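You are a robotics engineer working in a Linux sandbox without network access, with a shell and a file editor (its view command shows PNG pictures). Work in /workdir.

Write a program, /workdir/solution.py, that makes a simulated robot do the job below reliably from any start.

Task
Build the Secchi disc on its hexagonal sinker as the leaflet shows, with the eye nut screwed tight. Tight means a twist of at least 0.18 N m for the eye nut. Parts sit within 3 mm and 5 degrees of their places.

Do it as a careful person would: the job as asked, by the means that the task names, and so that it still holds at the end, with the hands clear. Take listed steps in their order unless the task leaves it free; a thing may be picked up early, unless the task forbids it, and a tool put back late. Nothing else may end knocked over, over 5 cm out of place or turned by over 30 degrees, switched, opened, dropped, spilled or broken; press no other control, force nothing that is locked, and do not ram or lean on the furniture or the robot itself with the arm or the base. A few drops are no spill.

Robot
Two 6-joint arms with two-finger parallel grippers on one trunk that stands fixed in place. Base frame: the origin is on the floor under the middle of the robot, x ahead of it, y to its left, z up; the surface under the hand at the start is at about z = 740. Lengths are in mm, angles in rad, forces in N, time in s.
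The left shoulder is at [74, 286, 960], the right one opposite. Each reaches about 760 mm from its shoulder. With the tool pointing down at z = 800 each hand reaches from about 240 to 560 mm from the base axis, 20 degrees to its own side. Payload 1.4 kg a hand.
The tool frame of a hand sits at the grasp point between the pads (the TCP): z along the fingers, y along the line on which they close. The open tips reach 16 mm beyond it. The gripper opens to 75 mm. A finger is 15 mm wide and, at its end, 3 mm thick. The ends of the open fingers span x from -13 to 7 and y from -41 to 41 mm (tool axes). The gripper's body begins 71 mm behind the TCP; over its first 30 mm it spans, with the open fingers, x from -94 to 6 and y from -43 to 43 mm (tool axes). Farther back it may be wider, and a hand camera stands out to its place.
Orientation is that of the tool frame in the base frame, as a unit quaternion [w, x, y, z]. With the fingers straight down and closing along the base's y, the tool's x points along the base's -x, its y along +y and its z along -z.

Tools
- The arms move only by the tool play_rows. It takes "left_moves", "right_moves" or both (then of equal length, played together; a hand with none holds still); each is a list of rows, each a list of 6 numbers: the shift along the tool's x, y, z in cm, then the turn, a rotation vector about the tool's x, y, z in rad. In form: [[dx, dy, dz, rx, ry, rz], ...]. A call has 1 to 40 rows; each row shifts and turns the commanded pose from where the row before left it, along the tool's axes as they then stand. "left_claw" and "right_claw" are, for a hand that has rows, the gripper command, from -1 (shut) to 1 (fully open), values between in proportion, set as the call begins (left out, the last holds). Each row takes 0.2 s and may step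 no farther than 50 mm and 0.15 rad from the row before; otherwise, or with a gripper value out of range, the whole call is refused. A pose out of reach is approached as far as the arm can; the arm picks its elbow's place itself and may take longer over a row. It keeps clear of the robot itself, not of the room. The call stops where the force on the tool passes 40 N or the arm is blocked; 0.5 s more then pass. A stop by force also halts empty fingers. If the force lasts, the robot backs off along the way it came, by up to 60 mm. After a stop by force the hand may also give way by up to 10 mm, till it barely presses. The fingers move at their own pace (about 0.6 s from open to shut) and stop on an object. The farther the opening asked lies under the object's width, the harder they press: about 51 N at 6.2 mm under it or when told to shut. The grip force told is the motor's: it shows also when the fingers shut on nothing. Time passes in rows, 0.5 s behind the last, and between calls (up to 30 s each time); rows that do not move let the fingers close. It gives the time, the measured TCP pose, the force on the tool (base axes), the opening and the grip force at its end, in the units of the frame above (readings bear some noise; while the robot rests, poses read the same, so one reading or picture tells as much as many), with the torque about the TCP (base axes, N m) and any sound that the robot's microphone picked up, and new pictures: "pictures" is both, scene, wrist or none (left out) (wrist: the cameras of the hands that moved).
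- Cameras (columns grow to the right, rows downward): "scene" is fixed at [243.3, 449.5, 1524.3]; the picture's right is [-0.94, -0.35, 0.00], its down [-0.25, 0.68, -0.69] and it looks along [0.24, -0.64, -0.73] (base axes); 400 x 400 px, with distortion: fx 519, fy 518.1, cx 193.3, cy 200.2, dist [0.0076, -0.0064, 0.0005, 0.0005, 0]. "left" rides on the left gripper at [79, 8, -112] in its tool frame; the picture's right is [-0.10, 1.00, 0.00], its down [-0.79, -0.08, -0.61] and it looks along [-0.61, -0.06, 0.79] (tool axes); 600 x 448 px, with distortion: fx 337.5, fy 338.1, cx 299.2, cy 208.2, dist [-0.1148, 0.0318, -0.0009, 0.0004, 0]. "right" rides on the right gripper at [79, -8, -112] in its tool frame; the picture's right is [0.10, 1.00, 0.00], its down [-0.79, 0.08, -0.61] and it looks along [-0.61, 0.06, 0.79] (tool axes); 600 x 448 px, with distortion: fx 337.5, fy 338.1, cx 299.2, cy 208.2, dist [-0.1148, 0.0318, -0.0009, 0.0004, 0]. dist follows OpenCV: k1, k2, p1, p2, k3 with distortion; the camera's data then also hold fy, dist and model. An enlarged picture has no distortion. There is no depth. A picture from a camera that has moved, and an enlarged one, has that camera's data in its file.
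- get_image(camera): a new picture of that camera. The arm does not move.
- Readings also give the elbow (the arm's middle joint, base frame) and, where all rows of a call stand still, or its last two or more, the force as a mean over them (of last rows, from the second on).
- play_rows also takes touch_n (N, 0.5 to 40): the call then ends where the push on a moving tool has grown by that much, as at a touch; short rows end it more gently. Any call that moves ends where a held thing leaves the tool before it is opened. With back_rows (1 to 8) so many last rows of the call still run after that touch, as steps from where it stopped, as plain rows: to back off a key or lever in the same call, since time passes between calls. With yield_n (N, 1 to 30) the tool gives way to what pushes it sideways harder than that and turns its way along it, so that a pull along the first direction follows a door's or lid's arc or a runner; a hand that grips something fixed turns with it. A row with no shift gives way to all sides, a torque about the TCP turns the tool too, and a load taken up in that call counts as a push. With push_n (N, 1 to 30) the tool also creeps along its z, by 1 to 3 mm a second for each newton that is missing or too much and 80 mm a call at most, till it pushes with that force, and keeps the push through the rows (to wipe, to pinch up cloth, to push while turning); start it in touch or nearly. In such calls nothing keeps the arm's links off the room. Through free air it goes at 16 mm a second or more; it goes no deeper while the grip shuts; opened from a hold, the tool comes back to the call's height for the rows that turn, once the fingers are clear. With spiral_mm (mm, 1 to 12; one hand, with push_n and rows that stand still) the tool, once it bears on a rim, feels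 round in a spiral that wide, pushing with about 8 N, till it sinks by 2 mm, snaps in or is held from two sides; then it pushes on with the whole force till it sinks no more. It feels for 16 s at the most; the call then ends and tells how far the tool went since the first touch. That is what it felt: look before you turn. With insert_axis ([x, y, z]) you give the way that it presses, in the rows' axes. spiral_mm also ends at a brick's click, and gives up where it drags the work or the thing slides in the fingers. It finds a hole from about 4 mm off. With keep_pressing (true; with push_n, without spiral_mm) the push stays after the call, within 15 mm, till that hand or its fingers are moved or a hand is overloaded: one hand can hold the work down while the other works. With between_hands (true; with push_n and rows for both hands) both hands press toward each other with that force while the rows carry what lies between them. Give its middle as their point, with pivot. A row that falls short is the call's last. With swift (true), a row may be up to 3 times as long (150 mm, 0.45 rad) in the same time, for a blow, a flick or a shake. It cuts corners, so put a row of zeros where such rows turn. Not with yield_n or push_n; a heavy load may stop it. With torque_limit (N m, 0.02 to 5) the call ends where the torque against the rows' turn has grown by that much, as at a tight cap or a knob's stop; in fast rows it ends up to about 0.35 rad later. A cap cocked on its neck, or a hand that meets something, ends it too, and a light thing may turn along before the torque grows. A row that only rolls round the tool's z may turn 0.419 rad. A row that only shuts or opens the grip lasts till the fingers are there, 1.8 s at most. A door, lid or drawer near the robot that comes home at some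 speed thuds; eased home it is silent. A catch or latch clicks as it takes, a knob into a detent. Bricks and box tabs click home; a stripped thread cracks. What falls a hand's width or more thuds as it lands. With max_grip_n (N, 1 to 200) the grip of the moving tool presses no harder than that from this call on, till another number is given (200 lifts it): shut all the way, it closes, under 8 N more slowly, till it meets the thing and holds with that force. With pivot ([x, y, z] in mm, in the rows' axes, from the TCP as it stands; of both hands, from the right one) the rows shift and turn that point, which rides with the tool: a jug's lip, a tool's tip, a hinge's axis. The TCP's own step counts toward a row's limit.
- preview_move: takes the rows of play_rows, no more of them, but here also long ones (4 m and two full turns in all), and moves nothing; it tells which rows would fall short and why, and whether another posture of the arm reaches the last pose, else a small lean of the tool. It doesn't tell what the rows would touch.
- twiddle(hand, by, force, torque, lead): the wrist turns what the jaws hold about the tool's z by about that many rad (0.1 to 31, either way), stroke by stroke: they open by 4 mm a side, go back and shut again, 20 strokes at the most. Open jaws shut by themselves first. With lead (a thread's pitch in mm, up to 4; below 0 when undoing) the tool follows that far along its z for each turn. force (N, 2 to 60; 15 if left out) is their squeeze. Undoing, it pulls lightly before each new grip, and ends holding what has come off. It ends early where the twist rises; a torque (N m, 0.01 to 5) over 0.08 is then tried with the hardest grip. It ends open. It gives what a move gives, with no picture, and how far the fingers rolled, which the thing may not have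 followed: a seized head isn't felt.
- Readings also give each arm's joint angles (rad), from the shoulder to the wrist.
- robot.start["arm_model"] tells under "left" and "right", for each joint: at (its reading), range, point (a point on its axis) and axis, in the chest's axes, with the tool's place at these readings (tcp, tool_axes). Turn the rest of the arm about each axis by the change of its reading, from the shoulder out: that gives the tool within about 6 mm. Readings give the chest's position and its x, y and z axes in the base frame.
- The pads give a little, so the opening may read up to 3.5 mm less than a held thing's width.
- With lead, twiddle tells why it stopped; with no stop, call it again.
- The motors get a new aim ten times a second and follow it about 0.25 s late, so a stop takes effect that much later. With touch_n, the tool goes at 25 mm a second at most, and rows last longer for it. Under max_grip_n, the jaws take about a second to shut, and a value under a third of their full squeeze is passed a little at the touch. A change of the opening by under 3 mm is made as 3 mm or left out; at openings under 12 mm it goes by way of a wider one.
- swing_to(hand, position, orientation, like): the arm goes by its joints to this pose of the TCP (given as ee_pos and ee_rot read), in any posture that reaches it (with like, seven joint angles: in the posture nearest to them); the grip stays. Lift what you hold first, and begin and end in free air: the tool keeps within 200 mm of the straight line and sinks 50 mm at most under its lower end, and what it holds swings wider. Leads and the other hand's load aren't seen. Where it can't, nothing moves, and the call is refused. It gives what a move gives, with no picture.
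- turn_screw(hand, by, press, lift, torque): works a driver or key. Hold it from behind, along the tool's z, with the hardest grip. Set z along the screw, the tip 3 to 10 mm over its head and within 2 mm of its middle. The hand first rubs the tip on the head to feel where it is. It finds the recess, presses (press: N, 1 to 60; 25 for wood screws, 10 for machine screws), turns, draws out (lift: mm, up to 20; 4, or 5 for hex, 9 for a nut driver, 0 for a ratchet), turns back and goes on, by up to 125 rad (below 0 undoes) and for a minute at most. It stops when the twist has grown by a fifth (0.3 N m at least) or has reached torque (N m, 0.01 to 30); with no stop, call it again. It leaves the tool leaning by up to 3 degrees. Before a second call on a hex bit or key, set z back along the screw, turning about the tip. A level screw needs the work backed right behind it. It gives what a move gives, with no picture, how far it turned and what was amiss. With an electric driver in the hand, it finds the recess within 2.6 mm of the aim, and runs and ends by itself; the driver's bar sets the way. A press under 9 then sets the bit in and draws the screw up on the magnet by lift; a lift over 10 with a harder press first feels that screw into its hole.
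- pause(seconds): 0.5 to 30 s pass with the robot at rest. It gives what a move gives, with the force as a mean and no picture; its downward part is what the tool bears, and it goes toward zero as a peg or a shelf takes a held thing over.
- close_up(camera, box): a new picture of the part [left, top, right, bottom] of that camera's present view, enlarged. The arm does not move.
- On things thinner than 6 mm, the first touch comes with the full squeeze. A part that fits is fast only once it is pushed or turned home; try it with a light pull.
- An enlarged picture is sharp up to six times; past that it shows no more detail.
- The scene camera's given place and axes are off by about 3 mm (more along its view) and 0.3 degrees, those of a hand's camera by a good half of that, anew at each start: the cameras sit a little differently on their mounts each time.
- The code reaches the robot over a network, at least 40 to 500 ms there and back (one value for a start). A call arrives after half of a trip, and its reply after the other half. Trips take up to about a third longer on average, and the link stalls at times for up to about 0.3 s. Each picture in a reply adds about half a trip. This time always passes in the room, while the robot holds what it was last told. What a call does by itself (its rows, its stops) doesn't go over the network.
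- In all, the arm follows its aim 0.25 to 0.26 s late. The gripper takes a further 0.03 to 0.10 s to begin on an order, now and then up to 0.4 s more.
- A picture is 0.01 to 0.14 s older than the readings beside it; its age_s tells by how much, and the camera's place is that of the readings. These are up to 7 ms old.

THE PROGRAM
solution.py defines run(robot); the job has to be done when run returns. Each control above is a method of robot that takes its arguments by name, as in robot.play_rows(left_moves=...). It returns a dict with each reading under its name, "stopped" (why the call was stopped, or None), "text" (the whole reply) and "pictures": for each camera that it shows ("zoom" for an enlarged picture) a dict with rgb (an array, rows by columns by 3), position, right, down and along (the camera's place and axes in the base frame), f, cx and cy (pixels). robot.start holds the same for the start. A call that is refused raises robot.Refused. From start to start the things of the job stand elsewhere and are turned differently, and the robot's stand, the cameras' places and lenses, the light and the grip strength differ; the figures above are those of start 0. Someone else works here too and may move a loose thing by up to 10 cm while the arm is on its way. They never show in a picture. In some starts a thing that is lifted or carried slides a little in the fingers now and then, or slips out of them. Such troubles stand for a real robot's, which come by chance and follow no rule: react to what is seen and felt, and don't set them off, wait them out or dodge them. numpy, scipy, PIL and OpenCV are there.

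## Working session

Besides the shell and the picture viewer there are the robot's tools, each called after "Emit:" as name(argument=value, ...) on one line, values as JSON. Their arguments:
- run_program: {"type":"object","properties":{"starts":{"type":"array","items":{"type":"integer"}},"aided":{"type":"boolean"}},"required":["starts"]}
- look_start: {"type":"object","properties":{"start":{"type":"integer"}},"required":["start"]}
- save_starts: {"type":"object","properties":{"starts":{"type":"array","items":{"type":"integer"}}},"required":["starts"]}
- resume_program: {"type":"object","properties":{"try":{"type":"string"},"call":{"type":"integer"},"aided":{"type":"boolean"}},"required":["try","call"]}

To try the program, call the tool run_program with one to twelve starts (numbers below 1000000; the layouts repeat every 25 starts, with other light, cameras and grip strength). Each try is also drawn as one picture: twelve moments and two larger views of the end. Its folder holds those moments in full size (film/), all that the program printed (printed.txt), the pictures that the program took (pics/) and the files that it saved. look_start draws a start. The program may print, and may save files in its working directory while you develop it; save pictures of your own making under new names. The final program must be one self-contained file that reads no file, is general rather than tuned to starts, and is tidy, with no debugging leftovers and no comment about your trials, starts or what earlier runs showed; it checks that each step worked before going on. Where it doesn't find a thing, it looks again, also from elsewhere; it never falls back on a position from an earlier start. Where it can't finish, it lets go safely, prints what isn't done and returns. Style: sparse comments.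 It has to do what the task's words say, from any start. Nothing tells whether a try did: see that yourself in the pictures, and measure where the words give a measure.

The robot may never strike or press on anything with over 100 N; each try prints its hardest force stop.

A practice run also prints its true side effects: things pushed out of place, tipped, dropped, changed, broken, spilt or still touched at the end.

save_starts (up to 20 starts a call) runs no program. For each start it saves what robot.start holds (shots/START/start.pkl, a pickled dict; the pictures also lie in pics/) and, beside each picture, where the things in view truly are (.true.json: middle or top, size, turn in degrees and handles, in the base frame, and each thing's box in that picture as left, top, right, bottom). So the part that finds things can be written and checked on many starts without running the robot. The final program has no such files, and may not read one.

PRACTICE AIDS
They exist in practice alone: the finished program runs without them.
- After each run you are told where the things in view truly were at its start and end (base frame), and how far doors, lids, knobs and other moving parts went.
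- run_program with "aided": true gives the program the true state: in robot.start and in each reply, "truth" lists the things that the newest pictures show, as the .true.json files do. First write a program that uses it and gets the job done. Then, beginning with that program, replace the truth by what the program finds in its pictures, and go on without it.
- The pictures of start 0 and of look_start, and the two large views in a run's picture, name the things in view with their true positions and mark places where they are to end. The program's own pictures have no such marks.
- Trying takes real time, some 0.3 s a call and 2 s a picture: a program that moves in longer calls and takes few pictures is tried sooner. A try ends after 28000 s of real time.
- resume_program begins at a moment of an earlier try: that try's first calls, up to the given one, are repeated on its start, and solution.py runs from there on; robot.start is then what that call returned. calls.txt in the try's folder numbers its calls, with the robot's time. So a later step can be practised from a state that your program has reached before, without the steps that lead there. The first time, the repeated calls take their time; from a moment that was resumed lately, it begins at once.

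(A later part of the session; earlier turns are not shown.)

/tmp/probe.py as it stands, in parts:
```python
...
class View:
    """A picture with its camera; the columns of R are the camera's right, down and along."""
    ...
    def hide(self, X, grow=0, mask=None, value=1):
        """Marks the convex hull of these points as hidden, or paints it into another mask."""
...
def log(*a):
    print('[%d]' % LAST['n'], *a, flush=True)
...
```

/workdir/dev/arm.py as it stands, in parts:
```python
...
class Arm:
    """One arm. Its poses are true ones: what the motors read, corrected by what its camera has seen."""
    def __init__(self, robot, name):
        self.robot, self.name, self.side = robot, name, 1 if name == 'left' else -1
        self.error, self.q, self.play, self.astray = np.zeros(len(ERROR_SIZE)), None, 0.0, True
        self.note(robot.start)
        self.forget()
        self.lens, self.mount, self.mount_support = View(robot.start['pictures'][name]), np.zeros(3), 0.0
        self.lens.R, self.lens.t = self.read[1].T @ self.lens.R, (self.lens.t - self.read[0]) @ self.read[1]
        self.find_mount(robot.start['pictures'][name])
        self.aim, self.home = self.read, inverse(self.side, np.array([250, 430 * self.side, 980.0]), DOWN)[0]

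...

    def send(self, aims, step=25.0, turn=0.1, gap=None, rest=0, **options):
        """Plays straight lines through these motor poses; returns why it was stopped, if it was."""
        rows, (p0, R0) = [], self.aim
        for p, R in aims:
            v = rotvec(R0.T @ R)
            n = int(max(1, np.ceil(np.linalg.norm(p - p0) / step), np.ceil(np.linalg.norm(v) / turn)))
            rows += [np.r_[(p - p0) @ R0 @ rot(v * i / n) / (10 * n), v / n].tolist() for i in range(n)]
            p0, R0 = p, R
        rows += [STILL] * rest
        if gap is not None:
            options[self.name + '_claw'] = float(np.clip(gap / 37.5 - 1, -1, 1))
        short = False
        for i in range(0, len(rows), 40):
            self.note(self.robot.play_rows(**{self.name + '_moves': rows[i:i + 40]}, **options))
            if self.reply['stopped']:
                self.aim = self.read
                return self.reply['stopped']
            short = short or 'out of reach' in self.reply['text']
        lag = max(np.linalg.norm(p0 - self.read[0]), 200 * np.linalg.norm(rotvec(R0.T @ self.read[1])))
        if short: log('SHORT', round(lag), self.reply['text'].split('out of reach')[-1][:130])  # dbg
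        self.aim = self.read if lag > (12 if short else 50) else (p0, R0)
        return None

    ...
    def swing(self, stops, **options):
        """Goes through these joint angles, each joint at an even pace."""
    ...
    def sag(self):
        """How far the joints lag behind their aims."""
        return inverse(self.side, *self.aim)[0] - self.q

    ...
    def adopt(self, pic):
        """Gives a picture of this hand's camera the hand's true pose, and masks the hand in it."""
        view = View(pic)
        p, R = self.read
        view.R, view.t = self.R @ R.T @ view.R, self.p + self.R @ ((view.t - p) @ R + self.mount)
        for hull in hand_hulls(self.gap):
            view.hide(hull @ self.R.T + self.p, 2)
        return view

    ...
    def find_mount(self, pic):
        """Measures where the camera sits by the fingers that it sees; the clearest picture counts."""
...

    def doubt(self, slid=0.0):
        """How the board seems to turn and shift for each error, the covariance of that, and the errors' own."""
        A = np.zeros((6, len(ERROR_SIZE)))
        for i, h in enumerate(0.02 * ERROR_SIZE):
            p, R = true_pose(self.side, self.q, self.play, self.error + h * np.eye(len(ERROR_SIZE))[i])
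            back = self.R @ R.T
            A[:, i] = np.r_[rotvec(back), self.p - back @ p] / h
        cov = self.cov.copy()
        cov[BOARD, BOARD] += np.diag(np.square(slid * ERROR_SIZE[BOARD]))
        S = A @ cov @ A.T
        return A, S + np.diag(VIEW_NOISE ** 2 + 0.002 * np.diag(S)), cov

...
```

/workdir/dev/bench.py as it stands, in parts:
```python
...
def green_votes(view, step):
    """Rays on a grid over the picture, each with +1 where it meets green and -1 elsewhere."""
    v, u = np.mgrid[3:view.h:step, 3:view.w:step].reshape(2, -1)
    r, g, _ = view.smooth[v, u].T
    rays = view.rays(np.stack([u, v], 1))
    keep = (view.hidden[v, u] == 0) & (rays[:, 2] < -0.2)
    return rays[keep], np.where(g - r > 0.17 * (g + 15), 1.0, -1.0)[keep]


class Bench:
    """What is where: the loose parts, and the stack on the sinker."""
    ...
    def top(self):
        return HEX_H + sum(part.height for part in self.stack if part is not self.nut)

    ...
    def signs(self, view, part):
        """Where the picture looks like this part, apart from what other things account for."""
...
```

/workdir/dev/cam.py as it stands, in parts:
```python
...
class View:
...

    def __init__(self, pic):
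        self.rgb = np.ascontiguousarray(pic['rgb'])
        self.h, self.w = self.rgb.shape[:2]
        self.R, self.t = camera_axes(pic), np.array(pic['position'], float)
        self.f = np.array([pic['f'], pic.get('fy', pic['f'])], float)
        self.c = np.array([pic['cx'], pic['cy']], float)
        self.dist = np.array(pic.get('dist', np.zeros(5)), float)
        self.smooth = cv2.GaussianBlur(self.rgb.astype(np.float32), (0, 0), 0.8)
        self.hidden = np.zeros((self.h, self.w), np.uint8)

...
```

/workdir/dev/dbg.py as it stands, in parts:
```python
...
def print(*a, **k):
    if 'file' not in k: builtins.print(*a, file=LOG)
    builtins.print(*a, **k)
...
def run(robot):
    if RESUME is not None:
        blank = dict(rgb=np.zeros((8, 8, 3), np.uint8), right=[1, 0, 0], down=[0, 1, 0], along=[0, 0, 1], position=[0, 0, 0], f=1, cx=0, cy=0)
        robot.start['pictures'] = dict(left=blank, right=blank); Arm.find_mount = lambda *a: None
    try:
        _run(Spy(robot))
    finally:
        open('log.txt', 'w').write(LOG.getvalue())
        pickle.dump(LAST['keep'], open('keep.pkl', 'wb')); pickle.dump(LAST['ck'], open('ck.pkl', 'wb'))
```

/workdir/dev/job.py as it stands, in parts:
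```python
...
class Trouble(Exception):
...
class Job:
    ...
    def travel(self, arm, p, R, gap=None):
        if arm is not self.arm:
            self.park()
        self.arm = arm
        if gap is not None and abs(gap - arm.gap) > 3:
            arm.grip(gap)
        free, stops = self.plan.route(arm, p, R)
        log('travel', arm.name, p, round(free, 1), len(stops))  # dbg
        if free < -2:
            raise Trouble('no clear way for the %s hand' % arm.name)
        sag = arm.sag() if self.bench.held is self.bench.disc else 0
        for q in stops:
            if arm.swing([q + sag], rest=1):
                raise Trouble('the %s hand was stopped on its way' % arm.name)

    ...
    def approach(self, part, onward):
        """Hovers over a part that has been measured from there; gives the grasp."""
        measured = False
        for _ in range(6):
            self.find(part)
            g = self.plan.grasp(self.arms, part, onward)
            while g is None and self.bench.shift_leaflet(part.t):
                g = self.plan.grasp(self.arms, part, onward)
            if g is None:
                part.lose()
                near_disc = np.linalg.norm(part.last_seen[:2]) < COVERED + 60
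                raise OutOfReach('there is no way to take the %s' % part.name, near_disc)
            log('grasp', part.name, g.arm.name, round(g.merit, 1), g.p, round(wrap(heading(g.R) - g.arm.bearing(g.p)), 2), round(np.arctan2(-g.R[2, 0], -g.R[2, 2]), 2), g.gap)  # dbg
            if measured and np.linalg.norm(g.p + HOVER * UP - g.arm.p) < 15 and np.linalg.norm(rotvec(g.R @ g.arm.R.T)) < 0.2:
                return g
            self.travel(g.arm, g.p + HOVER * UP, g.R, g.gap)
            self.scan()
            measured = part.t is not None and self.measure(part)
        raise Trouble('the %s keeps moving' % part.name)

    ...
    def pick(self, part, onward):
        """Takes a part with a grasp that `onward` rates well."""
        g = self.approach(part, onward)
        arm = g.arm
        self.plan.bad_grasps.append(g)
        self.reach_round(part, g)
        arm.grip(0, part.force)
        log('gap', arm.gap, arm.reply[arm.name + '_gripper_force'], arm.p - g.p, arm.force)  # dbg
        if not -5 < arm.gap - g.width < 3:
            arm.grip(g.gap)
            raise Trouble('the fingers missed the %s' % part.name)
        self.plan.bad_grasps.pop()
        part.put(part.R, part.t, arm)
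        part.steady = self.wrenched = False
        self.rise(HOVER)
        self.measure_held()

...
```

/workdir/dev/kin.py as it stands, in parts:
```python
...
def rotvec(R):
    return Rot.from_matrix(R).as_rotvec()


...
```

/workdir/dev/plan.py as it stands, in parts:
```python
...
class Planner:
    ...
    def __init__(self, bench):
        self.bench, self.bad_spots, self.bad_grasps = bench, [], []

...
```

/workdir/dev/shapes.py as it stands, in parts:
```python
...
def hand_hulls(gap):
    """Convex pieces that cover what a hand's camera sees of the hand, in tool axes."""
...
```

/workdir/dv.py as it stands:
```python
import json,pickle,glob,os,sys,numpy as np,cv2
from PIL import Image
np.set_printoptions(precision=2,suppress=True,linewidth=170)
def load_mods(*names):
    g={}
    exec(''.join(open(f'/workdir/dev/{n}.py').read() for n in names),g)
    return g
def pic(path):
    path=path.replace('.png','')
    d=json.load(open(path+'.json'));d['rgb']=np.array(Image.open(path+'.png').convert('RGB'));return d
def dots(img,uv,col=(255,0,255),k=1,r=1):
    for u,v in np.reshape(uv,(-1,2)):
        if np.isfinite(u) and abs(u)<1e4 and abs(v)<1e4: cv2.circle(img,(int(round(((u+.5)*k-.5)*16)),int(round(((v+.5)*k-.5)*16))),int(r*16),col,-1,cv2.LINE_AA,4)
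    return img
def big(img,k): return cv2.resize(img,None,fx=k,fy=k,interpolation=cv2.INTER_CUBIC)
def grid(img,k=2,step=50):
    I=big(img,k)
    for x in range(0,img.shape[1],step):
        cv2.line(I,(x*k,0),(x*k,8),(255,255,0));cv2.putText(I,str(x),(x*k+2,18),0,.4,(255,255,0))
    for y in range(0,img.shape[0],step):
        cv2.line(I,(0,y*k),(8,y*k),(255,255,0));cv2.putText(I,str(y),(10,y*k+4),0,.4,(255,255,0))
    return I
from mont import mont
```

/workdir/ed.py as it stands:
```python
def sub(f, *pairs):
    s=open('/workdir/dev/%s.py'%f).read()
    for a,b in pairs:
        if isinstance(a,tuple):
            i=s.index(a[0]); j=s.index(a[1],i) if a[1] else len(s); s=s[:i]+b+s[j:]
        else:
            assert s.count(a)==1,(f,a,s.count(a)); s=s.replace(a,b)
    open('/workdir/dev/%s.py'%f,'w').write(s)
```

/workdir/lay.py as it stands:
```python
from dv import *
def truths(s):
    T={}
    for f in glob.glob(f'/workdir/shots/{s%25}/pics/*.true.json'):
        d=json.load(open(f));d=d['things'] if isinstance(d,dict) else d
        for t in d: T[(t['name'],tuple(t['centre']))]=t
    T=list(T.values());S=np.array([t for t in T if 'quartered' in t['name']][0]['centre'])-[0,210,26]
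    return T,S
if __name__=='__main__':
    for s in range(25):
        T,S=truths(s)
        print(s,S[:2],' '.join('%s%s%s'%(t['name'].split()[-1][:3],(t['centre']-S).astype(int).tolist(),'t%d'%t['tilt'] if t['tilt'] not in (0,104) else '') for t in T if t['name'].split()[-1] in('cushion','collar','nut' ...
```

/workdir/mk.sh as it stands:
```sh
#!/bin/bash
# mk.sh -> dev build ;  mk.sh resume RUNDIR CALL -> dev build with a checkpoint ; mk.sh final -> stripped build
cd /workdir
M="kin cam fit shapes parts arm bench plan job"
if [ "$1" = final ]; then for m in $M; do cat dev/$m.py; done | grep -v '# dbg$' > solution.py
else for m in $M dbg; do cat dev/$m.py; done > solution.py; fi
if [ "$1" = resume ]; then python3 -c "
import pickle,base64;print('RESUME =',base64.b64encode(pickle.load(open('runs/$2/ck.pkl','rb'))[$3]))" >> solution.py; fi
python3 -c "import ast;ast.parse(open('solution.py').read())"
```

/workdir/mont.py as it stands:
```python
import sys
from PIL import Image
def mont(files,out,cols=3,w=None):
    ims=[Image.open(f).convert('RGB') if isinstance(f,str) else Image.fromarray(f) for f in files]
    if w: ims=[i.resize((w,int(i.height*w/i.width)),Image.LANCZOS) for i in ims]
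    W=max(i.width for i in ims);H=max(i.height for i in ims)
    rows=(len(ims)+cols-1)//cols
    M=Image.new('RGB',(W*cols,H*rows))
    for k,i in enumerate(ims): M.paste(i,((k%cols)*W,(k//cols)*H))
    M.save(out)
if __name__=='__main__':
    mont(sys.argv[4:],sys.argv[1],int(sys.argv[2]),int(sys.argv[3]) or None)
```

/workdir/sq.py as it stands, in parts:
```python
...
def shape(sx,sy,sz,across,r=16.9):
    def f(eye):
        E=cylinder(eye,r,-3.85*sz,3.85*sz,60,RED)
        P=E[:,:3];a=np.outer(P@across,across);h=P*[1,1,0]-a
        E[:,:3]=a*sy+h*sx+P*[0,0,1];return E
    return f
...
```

```bash
cd /workdir && grep -h "SHORT\|STOPPED" runs/03[1-8]*/log.txt | cut -c1-200 | head -30; grep -c "SHORT" runs/03[1-8]*/log.txt | grep -v ":0"; ls runs/03[1-8]*/log.txt | wc -l; python3 - <<'E'
import re,glob,numpy as np
L=[]
for f in glob.glob('/workdir/runs/03[1-8]*/log.txt'):
    prev=''
    for l in open(f):
        if ' down ' in l and ' down ' not in prev:
            m=re.findall(r'\[([^\]]*)\]',l); L.append((np.array(m[2].split(),float),f[14:26],m[0]))
        prev=l
A=np.array([l[0] for l in L]);print(len(A));print(np.percentile(A,[0,1,5,25,50,75,95,99,100],axis=0).round(1))
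for l in sorted(L,key=lambda l:l[0][2])[:8]: print(l)
E
python3 - <<'E'
import sys;sys.path.insert(0,'/workdir')
import os;os.chdir('/workdir')
from dv import *
F=sorted(glob.glob('runs/040_start276/pics/*_left.json'),key=lambda f:int(os.path.basename(f).split('_')[0]))
print([os.path.basename(f)[:3] for f in F[:40]])
E
grep -v "play_rows$\|get_image$\|close_up$" runs/040_start276/calls.txt | head
```

```text
[340] STOPPED stopped in row 1 (left hand): the held thing left the tool; the commanded pose is now the measured one
[430] STOPPED stopped in row 8 (right hand): the held thing left the tool; the commanded pose is now the measured one
[516] STOPPED stopped in row 6 (left hand): the held thing left the tool; the commanded pose is now the measured one
[784] STOPPED stopped in row 1 (left hand): the held thing left the tool; the commanded pose is now the measured one
[254] STOPPED stopped in row 4 (right hand): the held thing left the tool; the commanded pose is now the measured one
[831] STOPPED stopped in row 2 (right hand): the held thing left the tool; the commanded pose is now the measured one
[1008] STOPPED stopped in row 2 (right hand): the held thing left the tool; the commanded pose is now the measured one
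[223] STOPPED stopped in row 8 (right hand): the held thing left the tool; the commanded pose is now the measured one
[448] SHORT 19 , approached as far as the arm can: row 1 (row 1: the arm can't take that pose from this posture; short by 0.0 mm and 0.052 rad)
[551] STOPPED stopped in row 1 (right hand): the held thing left the tool; the commanded pose is now the measured one
[327] STOPPED stopped in row 8 (right hand): the held thing left the tool; the commanded pose is now the measured one
[499] STOPPED stopped in row 1 (right hand): the held thing left the tool; the commanded pose is now the measured one
[416] STOPPED stopped in row 1 (left hand): the held thing left the tool; the commanded pose is now the measured one
[140] STOPPED stopped in row 8 (left hand): the held thing left the tool; the commanded pose is now the measured one
[320] STOPPED stopped in row 8 (right hand): the held thing left the tool; the commanded pose is now the measured one
[295] STOPPED stopped in row 8 (right hand): the held thing left the tool; the commanded pose is now the measured one
[892] STOPPED stopped in row 5 (right hand): the held thing left the tool; the commanded pose is now the measured one
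[501] STOPPED stopped in row 1 (right hand): the held thing left the tool; the commanded pose is now the measured one
[549] STOPPED stopped in row 1 (right hand): the held thing left the tool; the commanded pose is now the measured one
[557] SHORT 21 , approached as far as the arm can: row 1 (row 1: the arm can't take that pose from this posture; short by 0.0 mm and 0.052 rad)
[561] STOPPED stopped in row 1 (right hand): the held thing left the tool; the commanded pose is now the measured one
[573] STOPPED stopped in row 1 (right hand): the held thing left the tool; the commanded pose is now the measured one
runs/034_start215/log.txt:1
runs/038_start248/log.txt:1
36
833
[[-10.6  -7.8 -13.1]
 [ -3.3  -6.2  -6.1]
 [ -2.1  -4.2  -4.4]
 [ -0.5  -1.4  -2.6]
 [  0.6  -0.2  -0.9]
 [  2.    0.8   1.7]
 [  7.7   3.   10.4]
 [  9.2   5.5  15.2]
 [ 10.7  10.   23.4]]
(array([-10.55,  -2.91, -13.13]), '035_start227', '345')
(array([-3.31,  0.72, -7.25]), '034_start219', '153')
(array([-2.91,  2.59, -6.93]), '031_start203', '216')
(array([-2.72,  0.76, -6.83]), '035_start235', '568')
(array([-0.1 , -0.87, -6.81]), '035_start229', '246')
(array([-1.64, -0.68, -6.31]), '035_start227', '288')
(array([-1.11,  2.78, -6.29]), '035_start230', '62')
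(array([-0.27,  3.3 , -6.27]), '034_start220', '651')
['000', '005', '006', '015', '139', '141', '145', '148', '170', '180', '208', '365', '368', '371', '375', '378', '381', '386', '389', '392', '395', '398', '401', '406', '409', '412', '415', '418', '421', '425', '428', '431', '434', '438', '441', '446', '449', '452', '455', '458']
```

```bash
cd /workdir && grep -n "\.rgb" dev/*.py | cut -c1-150; PYTHONPATH=. python3 - <<'E'
from ed import sub
sub('cam',
("""    def __init__(self, pic):
        self.rgb = np.ascontiguousarray(pic['rgb'])
        self.h, self.w = self.rgb.shape[:2]
""","""    def __init__(self, pic, gains=1.0):
        self.smooth = cv2.GaussianBlur(np.ascontiguousarray(pic['rgb'] * gains, np.float32), (0, 0), 0.8)
        self.h, self.w = self.smooth.shape[:2]
"""),
("""        self.smooth = cv2.GaussianBlur(self.rgb.astype(np.float32), (0, 0), 0.8)
""",""))
sub('arm',
("""        self.find_mount(robot.start['pictures'][name])
""","""        self.gains = np.ones(3)
        self.find_mount(robot.start['pictures'][name])
        self.balance(robot.start['pictures'][name])
"""),
("""        view = View(pic)
        p, R = self.read
""","""        view = View(pic, self.gains)
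        p, R = self.read
"""),
("""    def doubt(self, slid=0.0):""",'''    def balance(self, pic):
        """Takes out the camera's colour cast by the hand, which is grey."""
        view = self.adopt(pic)
        hand = view.smooth[view.hidden > 0] + 1
        self.gains = self.gains * np.median(hand.mean(1, keepdims=True) / hand, 0)

    def doubt(self, slid=0.0):'''),
("def send(self, aims, step=25.0, turn=0.1, gap=None, rest=0, **options):\n        \"\"\"Plays straight lines through these motor poses; returns why it was stopped, if it was.\"\"\"",
 "def send(self, aims, step=25.0, turn=0.1, gap=None, rest=0, slack=50, **options):\n        \"\"\"Plays straight lines through these motor poses; returns why it was stopped, if it was.\n\n        Rows count from the robot's last aim. That is taken to be where the hand is if it lags by more than `slack` mm.\n        \"\"\""),
("self.aim = self.read if lag > (12 if short else 50) else (p0, R0)","self.aim = self.read if lag > (12 if short else slack) else (p0, R0)"),
("        if short: log('SHORT'","        if slack < 50: log('lag', p0 - self.read[0], np.degrees(rotvec(R0.T @ self.read[1])), 'REBASE' * int(lag > slack))  # dbg\n        if short: log('SHORT'"))
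sub('job',
("""        sag = arm.sag() if self.bench.held is self.bench.disc else 0
        for q in stops:
            if arm.swing([q + sag], rest=1):""","""        sag, slack = (arm.sag(), 50) if self.bench.held is self.bench.disc else (0, 14)
        for q in stops:
            if arm.swing([q + sag], rest=1, slack=slack):"""),
("""        raise Trouble('the %s keeps moving' % part.name)""","""        self.plan.bad_grasps.append(g)
        raise Trouble('the hand does not get over the %s' % part.name)"""))
sub('bench',("g - r > 0.17 * (g + 15)","g - r > 0.15 * (g + 15)"))
E
cat > c4.py <<'E'
from dv import *
g=load_mods('kin','cam','fit','shapes','parts','arm','bench');globals().update(g)
rows=[];seen=set()
for d in sorted(glob.glob('runs/0[1-4]*_start*')):
    s=int(d.split('start')[1])
    if s in seen or not os.path.exists(d+'/pics/000_left.png'): continue
    seen.add(s)
    for c,sg in (('left',1),('right',-1)):
        F=sorted(glob.glob(f'{d}/pics/*_{c}.png'),key=lambda f:int(os.path.basename(f).split('_')[0]))
        if len(F)<2: continue
        Rl=np.array([[-0.10*sg,1,0],[-.79,-.08*sg,-.61],[-.61,-.06*sg,.79]]).T;u,_,vt=np.linalg.svd(Rl)
        G=[]
        for f in F[:2]:
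            v=View(pic(f));v.R,v.t=u@vt,np.array([79,8*sg,-112.])
            for h in hand_hulls(75): v.hide(h,2)
            hand=v.smooth[v.hidden>0]+1;G.append(np.median(hand.mean(1,keepdims=True)/hand,0))
        I=View(pic(F[1]),G[0]).smooth;top=I[:230].reshape(-1,3);lum=top.mean(1)
        k=(top[:,1]-top[:,0])/(top[:,1]+15);kt=np.median(k[lum>np.percentile(lum,50)])
        kb=k[k>kt+.12]
        rows.append(np.r_[s,G[0],G[1]/G[0],kt,np.percentile(kb,[10,50]) if len(kb)>2000 else [np.nan]*2])
rows=np.array(rows);np.set_printoptions(precision=3)
print(np.nanpercentile(rows[:,1:],[0,2,50,98,100],axis=0))
print(rows[np.isin(rows[:,0],(282,220,122,111,248))])
E
OMP_NUM_THREADS=1 python3 c4.py
```

```text
dev/cam.py:12:        self.rgb = np.ascontiguousarray(pic['rgb'])
dev/cam.py:13:        self.h, self.w = self.rgb.shape[:2]
dev/cam.py:18:        self.smooth = cv2.GaussianBlur(self.rgb.astype(np.float32), (0, 0), 0.8)
[[ 0.864  0.974  0.902  0.982  0.993  0.988 -0.056  0.148  0.246]
 [ 0.901  0.982  0.935  0.986  0.995  0.992 -0.038  0.192  0.249]
 [ 0.972  1.002  1.024  0.997  0.999  1.005  0.008  0.229  0.262]
 [ 1.063  1.027  1.109  1.006  1.002  1.019  0.049  0.25   0.274]
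 [ 1.146  1.037  1.17   1.012  1.003  1.023  0.056  0.253  0.277]]
[[111.      1.146   0.978   0.902   0.995   0.998   1.008  -0.048   0.206   0.25 ]
 [111.      0.998   0.997   1.002   1.002   0.999   0.999  -0.021   0.238   0.268]
 [122.      1.014   0.996   0.988   0.998   0.998   1.006  -0.022   0.219   0.256]
 [122.      0.912   1.025   1.073   0.988   0.996   1.023  -0.015   0.232   0.261]
 [220.      0.972   1.008   1.017   1.005   1.      0.997   0.006   0.213   0.261]
 [220.      0.911   1.035   1.075   0.982   0.995   1.017   0.009   0.222   0.262]
 [248.      0.996   1.004   0.995   0.993   0.996   1.01    0.001   0.193   0.251]
 [248.      0.91    1.016   1.086   1.005   1.      0.996   0.031   0.229   0.272]
 [282.      0.864   1.013   1.17    0.999   0.999   1.006   0.047   0.228   0.263]]
```

Emit:
save_starts(starts=[1000,1001,1002,1003,1004,1005,1006,1007,1008,1009,1010,1011,1012,1013,1014,1015,1016,1017,1018,1019])

```text
shots/1000: start.pkl, pics/000_scene.true.json, pics/000_right.true.json, pics/000_left.true.json
shots/1001: start.pkl, pics/000_scene.true.json, pics/000_right.true.json, pics/000_left.true.json
shots/1002: start.pkl, pics/000_scene.true.json, pics/000_right.true.json, pics/000_left.true.json
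shots/1003: start.pkl, pics/000_scene.true.json, pics/000_right.true.json, pics/000_left.true.json
shots/1004: start.pkl, pics/000_scene.true.json, pics/000_right.true.json, pics/000_left.true.json
shots/1005: start.pkl, pics/000_scene.true.json, pics/000_right.true.json, pics/000_left.true.json
shots/1006: start.pkl, pics/000_scene.true.json, pics/000_right.true.json, pics/000_left.true.json
shots/1007: start.pkl, pics/000_scene.true.json, pics/000_right.true.json, pics/000_left.true.json
shots/1008: start.pkl, pics/000_scene.true.json, pics/000_right.true.json, pics/000_left.true.json
shots/1009: start.pkl, pics/000_scene.true.json, pics/000_right.true.json, pics/000_left.true.json
shots/1010: start.pkl, pics/000_scene.true.json, pics/000_right.true.json, pics/000_left.true.json
shots/1011: start.pkl, pics/000_scene.true.json, pics/000_right.true.json, pics/000_left.true.json
shots/1012: start.pkl, pics/000_scene.true.json, pics/000_right.true.json, pics/000_left.true.json
shots/1013: start.pkl, pics/000_scene.true.json, pics/000_right.true.json, pics/000_left.true.json
shots/1014: start.pkl, pics/000_scene.true.json, pics/000_right.true.json, pics/000_left.true.json
shots/1015: start.pkl, pics/000_scene.true.json, pics/000_right.true.json, pics/000_left.true.json
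shots/1016: start.pkl, pics/000_scene.true.json, pics/000_right.true.json, pics/000_left.true.json
shots/1017: start.pkl, pics/000_scene.true.json, pics/000_right.true.json, pics/000_left.true.json
shots/1018: start.pkl, pics/000_scene.true.json, pics/000_right.true.json, pics/000_left.true.json
shots/1019: start.pkl, pics/000_scene.true.json, pics/000_right.true.json, pics/000_left.true.json
```

Emit:
save_starts(starts=[1020,1021,1022,1023,1024,1025,1026,1027,1028,1029,1030,1031,1032,1033,1034,1035,1036,1037,1038,1039])

```text
shots/1020: start.pkl, pics/000_scene.true.json, pics/000_right.true.json, pics/000_left.true.json
shots/1021: start.pkl, pics/000_scene.true.json, pics/000_right.true.json, pics/000_left.true.json
shots/1022: start.pkl, pics/000_scene.true.json, pics/000_right.true.json, pics/000_left.true.json
shots/1023: start.pkl, pics/000_scene.true.json, pics/000_right.true.json, pics/000_left.true.json
shots/1024: start.pkl, pics/000_scene.true.json, pics/000_right.true.json, pics/000_left.true.json
shots/1025: start.pkl, pics/000_scene.true.json, pics/000_right.true.json, pics/000_left.true.json
shots/1026: start.pkl, pics/000_scene.true.json, pics/000_right.true.json, pics/000_left.true.json
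shots/1027: start.pkl, pics/000_scene.true.json, pics/000_right.true.json, pics/000_left.true.json
shots/1028: start.pkl, pics/000_scene.true.json, pics/000_right.true.json, pics/000_left.true.json
shots/1029: start.pkl, pics/000_scene.true.json, pics/000_right.true.json, pics/000_left.true.json
shots/1030: start.pkl, pics/000_scene.true.json, pics/000_right.true.json, pics/000_left.true.json
shots/1031: start.pkl, pics/000_scene.true.json, pics/000_right.true.json, pics/000_left.true.json
shots/1032: start.pkl, pics/000_scene.true.json, pics/000_right.true.json, pics/000_left.true.json
shots/1033: start.pkl, pics/000_scene.true.json, pics/000_right.true.json, pics/000_left.true.json
shots/1034: start.pkl, pics/000_scene.true.json, pics/000_right.true.json, pics/000_left.true.json
shots/1035: start.pkl, pics/000_scene.true.json, pics/000_right.true.json, pics/000_left.true.json
shots/1036: start.pkl, pics/000_scene.true.json, pics/000_right.true.json, pics/000_left.true.json
shots/1037: start.pkl, pics/000_scene.true.json, pics/000_right.true.json, pics/000_left.true.json
shots/1038: start.pkl, pics/000_scene.true.json, pics/000_right.true.json, pics/000_left.true.json
shots/1039: start.pkl, pics/000_scene.true.json, pics/000_right.true.json, pics/000_left.true.json
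```

Emit:
save_starts(starts=[1040,1041,1042,1043,1044,1045,1046,1047,1048,1049,1050,1051,1052,1053,1054,1055,1056,1057,1058,1059])

```text
shots/1040: start.pkl, pics/000_scene.true.json, pics/000_right.true.json, pics/000_left.true.json
shots/1041: start.pkl, pics/000_scene.true.json, pics/000_right.true.json, pics/000_left.true.json
shots/1042: start.pkl, pics/000_scene.true.json, pics/000_right.true.json, pics/000_left.true.json
shots/1043: start.pkl, pics/000_scene.true.json, pics/000_right.true.json, pics/000_left.true.json
shots/1044: start.pkl, pics/000_scene.true.json, pics/000_right.true.json, pics/000_left.true.json
shots/1045: start.pkl, pics/000_scene.true.json, pics/000_right.true.json, pics/000_left.true.json
shots/1046: start.pkl, pics/000_scene.true.json, pics/000_right.true.json, pics/000_left.true.json
shots/1047: start.pkl, pics/000_scene.true.json, pics/000_right.true.json, pics/000_left.true.json
shots/1048: start.pkl, pics/000_scene.true.json, pics/000_right.true.json, pics/000_left.true.json
shots/1049: start.pkl, pics/000_scene.true.json, pics/000_right.true.json, pics/000_left.true.json
shots/1050: start.pkl, pics/000_scene.true.json, pics/000_right.true.json, pics/000_left.true.json
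shots/1051: start.pkl, pics/000_scene.true.json, pics/000_right.true.json, pics/000_left.true.json
shots/1052: start.pkl, pics/000_scene.true.json, pics/000_right.true.json, pics/000_left.true.json
shots/1053: start.pkl, pics/000_scene.true.json, pics/000_right.true.json, pics/000_left.true.json
shots/1054: start.pkl, pics/000_scene.true.json, pics/000_right.true.json, pics/000_left.true.json
shots/1055: start.pkl, pics/000_scene.true.json, pics/000_right.true.json, pics/000_left.true.json
shots/1056: start.pkl, pics/000_scene.true.json, pics/000_right.true.json, pics/000_left.true.json
shots/1057: start.pkl, pics/000_scene.true.json, pics/000_right.true.json, pics/000_left.true.json
shots/1058: start.pkl, pics/000_scene.true.json, pics/000_right.true.json, pics/000_left.true.json
shots/1059: start.pkl, pics/000_scene.true.json, pics/000_right.true.json, pics/000_left.true.json
```

Emit:
save_starts(starts=[1060,1061,1062,1063,1064,1065,1066,1067,1068,1069,1070,1071,1072,1073,1074,1075,1076,1077,1078,1079])

```text
shots/1060: start.pkl, pics/000_scene.true.json, pics/000_right.true.json, pics/000_left.true.json
shots/1061: start.pkl, pics/000_scene.true.json, pics/000_right.true.json, pics/000_left.true.json
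shots/1062: start.pkl, pics/000_scene.true.json, pics/000_right.true.json, pics/000_left.true.json
shots/1063: start.pkl, pics/000_scene.true.json, pics/000_right.true.json, pics/000_left.true.json
shots/1064: start.pkl, pics/000_scene.true.json, pics/000_right.true.json, pics/000_left.true.json
shots/1065: start.pkl, pics/000_scene.true.json, pics/000_right.true.json, pics/000_left.true.json
shots/1066: start.pkl, pics/000_scene.true.json, pics/000_right.true.json, pics/000_left.true.json
shots/1067: start.pkl, pics/000_scene.true.json, pics/000_right.true.json, pics/000_left.true.json
shots/1068: start.pkl, pics/000_scene.true.json, pics/000_right.true.json, pics/000_left.true.json
shots/1069: start.pkl, pics/000_scene.true.json, pics/000_right.true.json, pics/000_left.true.json
shots/1070: start.pkl, pics/000_scene.true.json, pics/000_right.true.json, pics/000_left.true.json
shots/1071: start.pkl, pics/000_scene.true.json, pics/000_right.true.json, pics/000_left.true.json
shots/1072: start.pkl, pics/000_scene.true.json, pics/000_right.true.json, pics/000_left.true.json
shots/1073: start.pkl, pics/000_scene.true.json, pics/000_right.true.json, pics/000_left.true.json
shots/1074: start.pkl, pics/000_scene.true.json, pics/000_right.true.json, pics/000_left.true.json
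shots/1075: start.pkl, pics/000_scene.true.json, pics/000_right.true.json, pics/000_left.true.json
shots/1076: start.pkl, pics/000_scene.true.json, pics/000_right.true.json, pics/000_left.true.json
shots/1077: start.pkl, pics/000_scene.true.json, pics/000_right.true.json, pics/000_left.true.json
shots/1078: start.pkl, pics/000_scene.true.json, pics/000_right.true.json, pics/000_left.true.json
shots/1079: start.pkl, pics/000_scene.true.json, pics/000_right.true.json, pics/000_left.true.json
```

Emit:
save_starts(starts=[1080,1081,1082,1083,1084,1085,1086,1087,1088,1089,1090,1091,1092,1093,1094,1095,1096,1097,1098,1099])

```text
shots/1080: start.pkl, pics/000_scene.true.json, pics/000_right.true.json, pics/000_left.true.json
shots/1081: start.pkl, pics/000_scene.true.json, pics/000_right.true.json, pics/000_left.true.json
shots/1082: start.pkl, pics/000_scene.true.json, pics/000_right.true.json, pics/000_left.true.json
shots/1083: start.pkl, pics/000_scene.true.json, pics/000_right.true.json, pics/000_left.true.json
shots/1084: start.pkl, pics/000_scene.true.json, pics/000_right.true.json, pics/000_left.true.json
shots/1085: start.pkl, pics/000_scene.true.json, pics/000_right.true.json, pics/000_left.true.json
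shots/1086: start.pkl, pics/000_scene.true.json, pics/000_right.true.json, pics/000_left.true.json
shots/1087: start.pkl, pics/000_scene.true.json, pics/000_right.true.json, pics/000_left.true.json
shots/1088: start.pkl, pics/000_scene.true.json, pics/000_right.true.json, pics/000_left.true.json
shots/1089: start.pkl, pics/000_scene.true.json, pics/000_right.true.json, pics/000_left.true.json
shots/1090: start.pkl, pics/000_scene.true.json, pics/000_right.true.json, pics/000_left.true.json
shots/1091: start.pkl, pics/000_scene.true.json, pics/000_right.true.json, pics/000_left.true.json
shots/1092: start.pkl, pics/000_scene.true.json, pics/000_right.true.json, pics/000_left.true.json
shots/1093: start.pkl, pics/000_scene.true.json, pics/000_right.true.json, pics/000_left.true.json
shots/1094: start.pkl, pics/000_scene.true.json, pics/000_right.true.json, pics/000_left.true.json
shots/1095: start.pkl, pics/000_scene.true.json, pics/000_right.true.json, pics/000_left.true.json
shots/1096: start.pkl, pics/000_scene.true.json, pics/000_right.true.json, pics/000_left.true.json
shots/1097: start.pkl, pics/000_scene.true.json, pics/000_right.true.json, pics/000_left.true.json
shots/1098: start.pkl, pics/000_scene.true.json, pics/000_right.true.json, pics/000_left.true.json
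shots/1099: start.pkl, pics/000_scene.true.json, pics/000_right.true.json, pics/000_left.true.json
```

```bash
cd /workdir && python3 -c "
import json;d=json.load(open('shots/1000/pics/000_right.true.json'));print(json.dumps(d)[:900])"; cat > c5.py <<'E'
from dv import *
g=load_mods('kin','cam','fit','shapes','parts','arm','bench');g['log']=lambda *a:0;g['keep']=lambda *a:0;globals().update(g)
class Rb: pass
rows=[];sg=[]
for s in range(1000,1100):
    r=Rb();r.start=pickle.load(open(f'shots/{s}/start.pkl','rb'));b=Bench()
    for c in ('left','right'):
        a=Arm(r,c);v=View(r.start['pictures'][c],a.gains);w=a.adopt(r.start['pictures'][c])
        I=r.start['pictures'][c]['rgb'].astype(np.float32)
        noise=np.median(np.abs(I-cv2.medianBlur(I,3))[:200].mean(2))
        free=v.smooth[w.hidden==0]
        rows.append(np.r_[s,c=='left',a.mount_support,a.mount,a.gains,np.median(free[:,1]),np.median(v.smooth[w.hidden>0][:,1]),noise,(I.min(2)>250).mean()])
        T=json.load(open(f'shots/{s}/pics/000_{c}.true.json'));T=T['things'] if isinstance(T,dict) else T
        for t in T:
            part=b.cushions[0] if 'cushion' in t['name'] else b.collar if 'collar' in t['name'] else None
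            if part and 'box' in t:
                l,tp,rr,bt=[int(round(k)) for k in t['box']]
                if l<3 or tp<3 or rr>596 or bt>444 or w.hidden[tp:bt,l:rr].any(): continue
                sg.append((s,c=='left',part is b.collar,part.signs(v)[tp:bt,l:rr].mean(),part.signs(View(r.start['pictures'][c]))[tp:bt,l:rr].mean()))
rows=np.array(rows);sg=np.array(sg,float)
print(np.percentile(rows[:,2:],[0,1,5,50,95,99,100],axis=0))
for k in (0,1): print(k,(sg[:,2]==k).sum(),np.percentile(sg[sg[:,2]==k][:,3:],[0,2,10,50,100],axis=0).T)
for j,sgn in ((2,1),(9,1),(9,-1),(11,-1),(12,-1),(6,1),(6,-1),(8,1),(8,-1)): print(j,sgn,rows[np.argsort(sgn*rows[:,j])[:3]][:,[0,1,j]].tolist())
print(sg[np.argsort(sg[:,3])[:6]])
pickle.dump(rows,open('c5.pkl','wb'))
E
OMP_NUM_THREADS=1 python3 c5.py
```

```text
{"time_s": 0.0, "things": [{"name": "rubber cushion", "centre": [433.0, -44.0, 752.0], "size": [34.0, 32.0, 8.0], "yaw": -78.0, "tilt": 0, "foot_top_z": [748.0, 756.0], "box": [441, 159, 469, 185]}, {"name": "rubber cushion", "centre": [453.0, -218.0, 752.0], "size": [34.0, 32.0, 8.0], "yaw": 125.0, "tilt": 0, "foot_top_z": [748.0, 756.0], "box": [305, 157, 332, 182]}, {"name": "quartered disc", "centre": [492.0, 90.0, 774.0], "size": [200.0, 200.0, 20.0], "yaw": -90.0, "tilt": 0, "foot_top_z": [764.0, 784.0], "box": [459, 160, 605, 273]}, {"name": "brass collar", "centre": [504.0, -369.0, 744.0], "size": [30.0, 29.0, 9.0], "yaw": 47.0, "tilt": 0, "foot_top_z": [740.0, 749.0], "box": [210, 179, 216, 197]}, {"name": "eye nut", "centre": [451.0, -282.0, 757.0], "size": [38.0, 23.0, 50.0], "yaw": -130.0, "tilt": 104, "foot_top_z": [739.0, 774.0], "box": [248, 148, 287, 186]}, {"name": "hexa
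[[  0.68  -4.45  -2.75  -5.83   0.85   0.97   0.89 146.32  35.46   0.33   0.  ]
 [  0.7   -3.59  -2.27  -4.45   0.89   0.98   0.92 158.07  39.02   0.33   0.  ]
 [  0.75  -2.74  -1.77  -3.06   0.92   0.99   0.95 167.03  42.61   0.33   0.  ]
 [  0.86  -0.2    0.15   0.36   0.97   1.     1.02 190.96  55.23   0.67   0.  ]
 [  0.93   2.73   2.07   3.1    1.05   1.02   1.1  218.36  72.27   1.     0.  ]
 [  0.95   3.73   3.27   4.19   1.08   1.03   1.13 251.96  86.43   1.     0.13]
 [  0.97   4.73   4.39   5.95   1.12   1.03   1.17 253.77  86.51   1.     0.28]]
0 205 [[0.46 0.5  0.54 0.65 0.73]
 [0.48 0.5  0.55 0.65 0.74]]
1 117 [[0.03 0.06 0.44 0.59 0.72]
 [0.03 0.07 0.44 0.59 0.74]]
2 1 [[1062.0, 1.0, 0.6811668335564797], [1012.0, 1.0, 0.6896027994294229], [1090.0, 1.0, 0.6960311280440684]]
9 1 [[1042.0, 0.0, 146.3246612548828], [1058.0, 1.0, 154.60498046875], [1094.0, 1.0, 158.10397338867188]]
9 -1 [[1093.0, 0.0, 253.76824951171875], [1070.0, 1.0, 252.86495971679688], [1015.0, 0.0, 251.94619750976562]]
11 -1 [[1003.0, 1.0, 1.0], [1007.0, 1.0, 1.0], [1007.0, 0.0, 1.0]]
12 -1 [[1015.0, 0.0, 0.2849107142857143], [1070.0, 1.0, 0.22113095238095237], [1011.0, 0.0, 0.13129092261904762]]
6 1 [[1061.0, 0.0, 0.8496639728546143], [1053.0, 0.0, 0.8757617473602295], [1024.0, 0.0, 0.8889404535293579]]
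6 -1 [[1093.0, 0.0, 1.1214855909347534], [1031.0, 0.0, 1.078332781791687], [1039.0, 0.0, 1.0771433115005493]]
8 1 [[1093.0, 0.0, 0.8865951299667358], [1039.0, 0.0, 0.91978919506073], [1096.0, 1.0, 0.9246307015419006]]
8 -1 [[1061.0, 0.0, 1.1668620109558105], [1053.0, 0.0, 1.1432393789291382], [1038.0, 1.0, 1.133857250213623]]
[[1056.      1.      1.      0.03    0.05]
 [1081.      1.      1.      0.03    0.03]
 [1006.      1.      1.      0.05    0.06]
 [1031.      1.      1.      0.08    0.1 ]
 [1070.      1.      1.      0.38    0.59]
 [1005.      1.      1.      0.38    0.43]]
```

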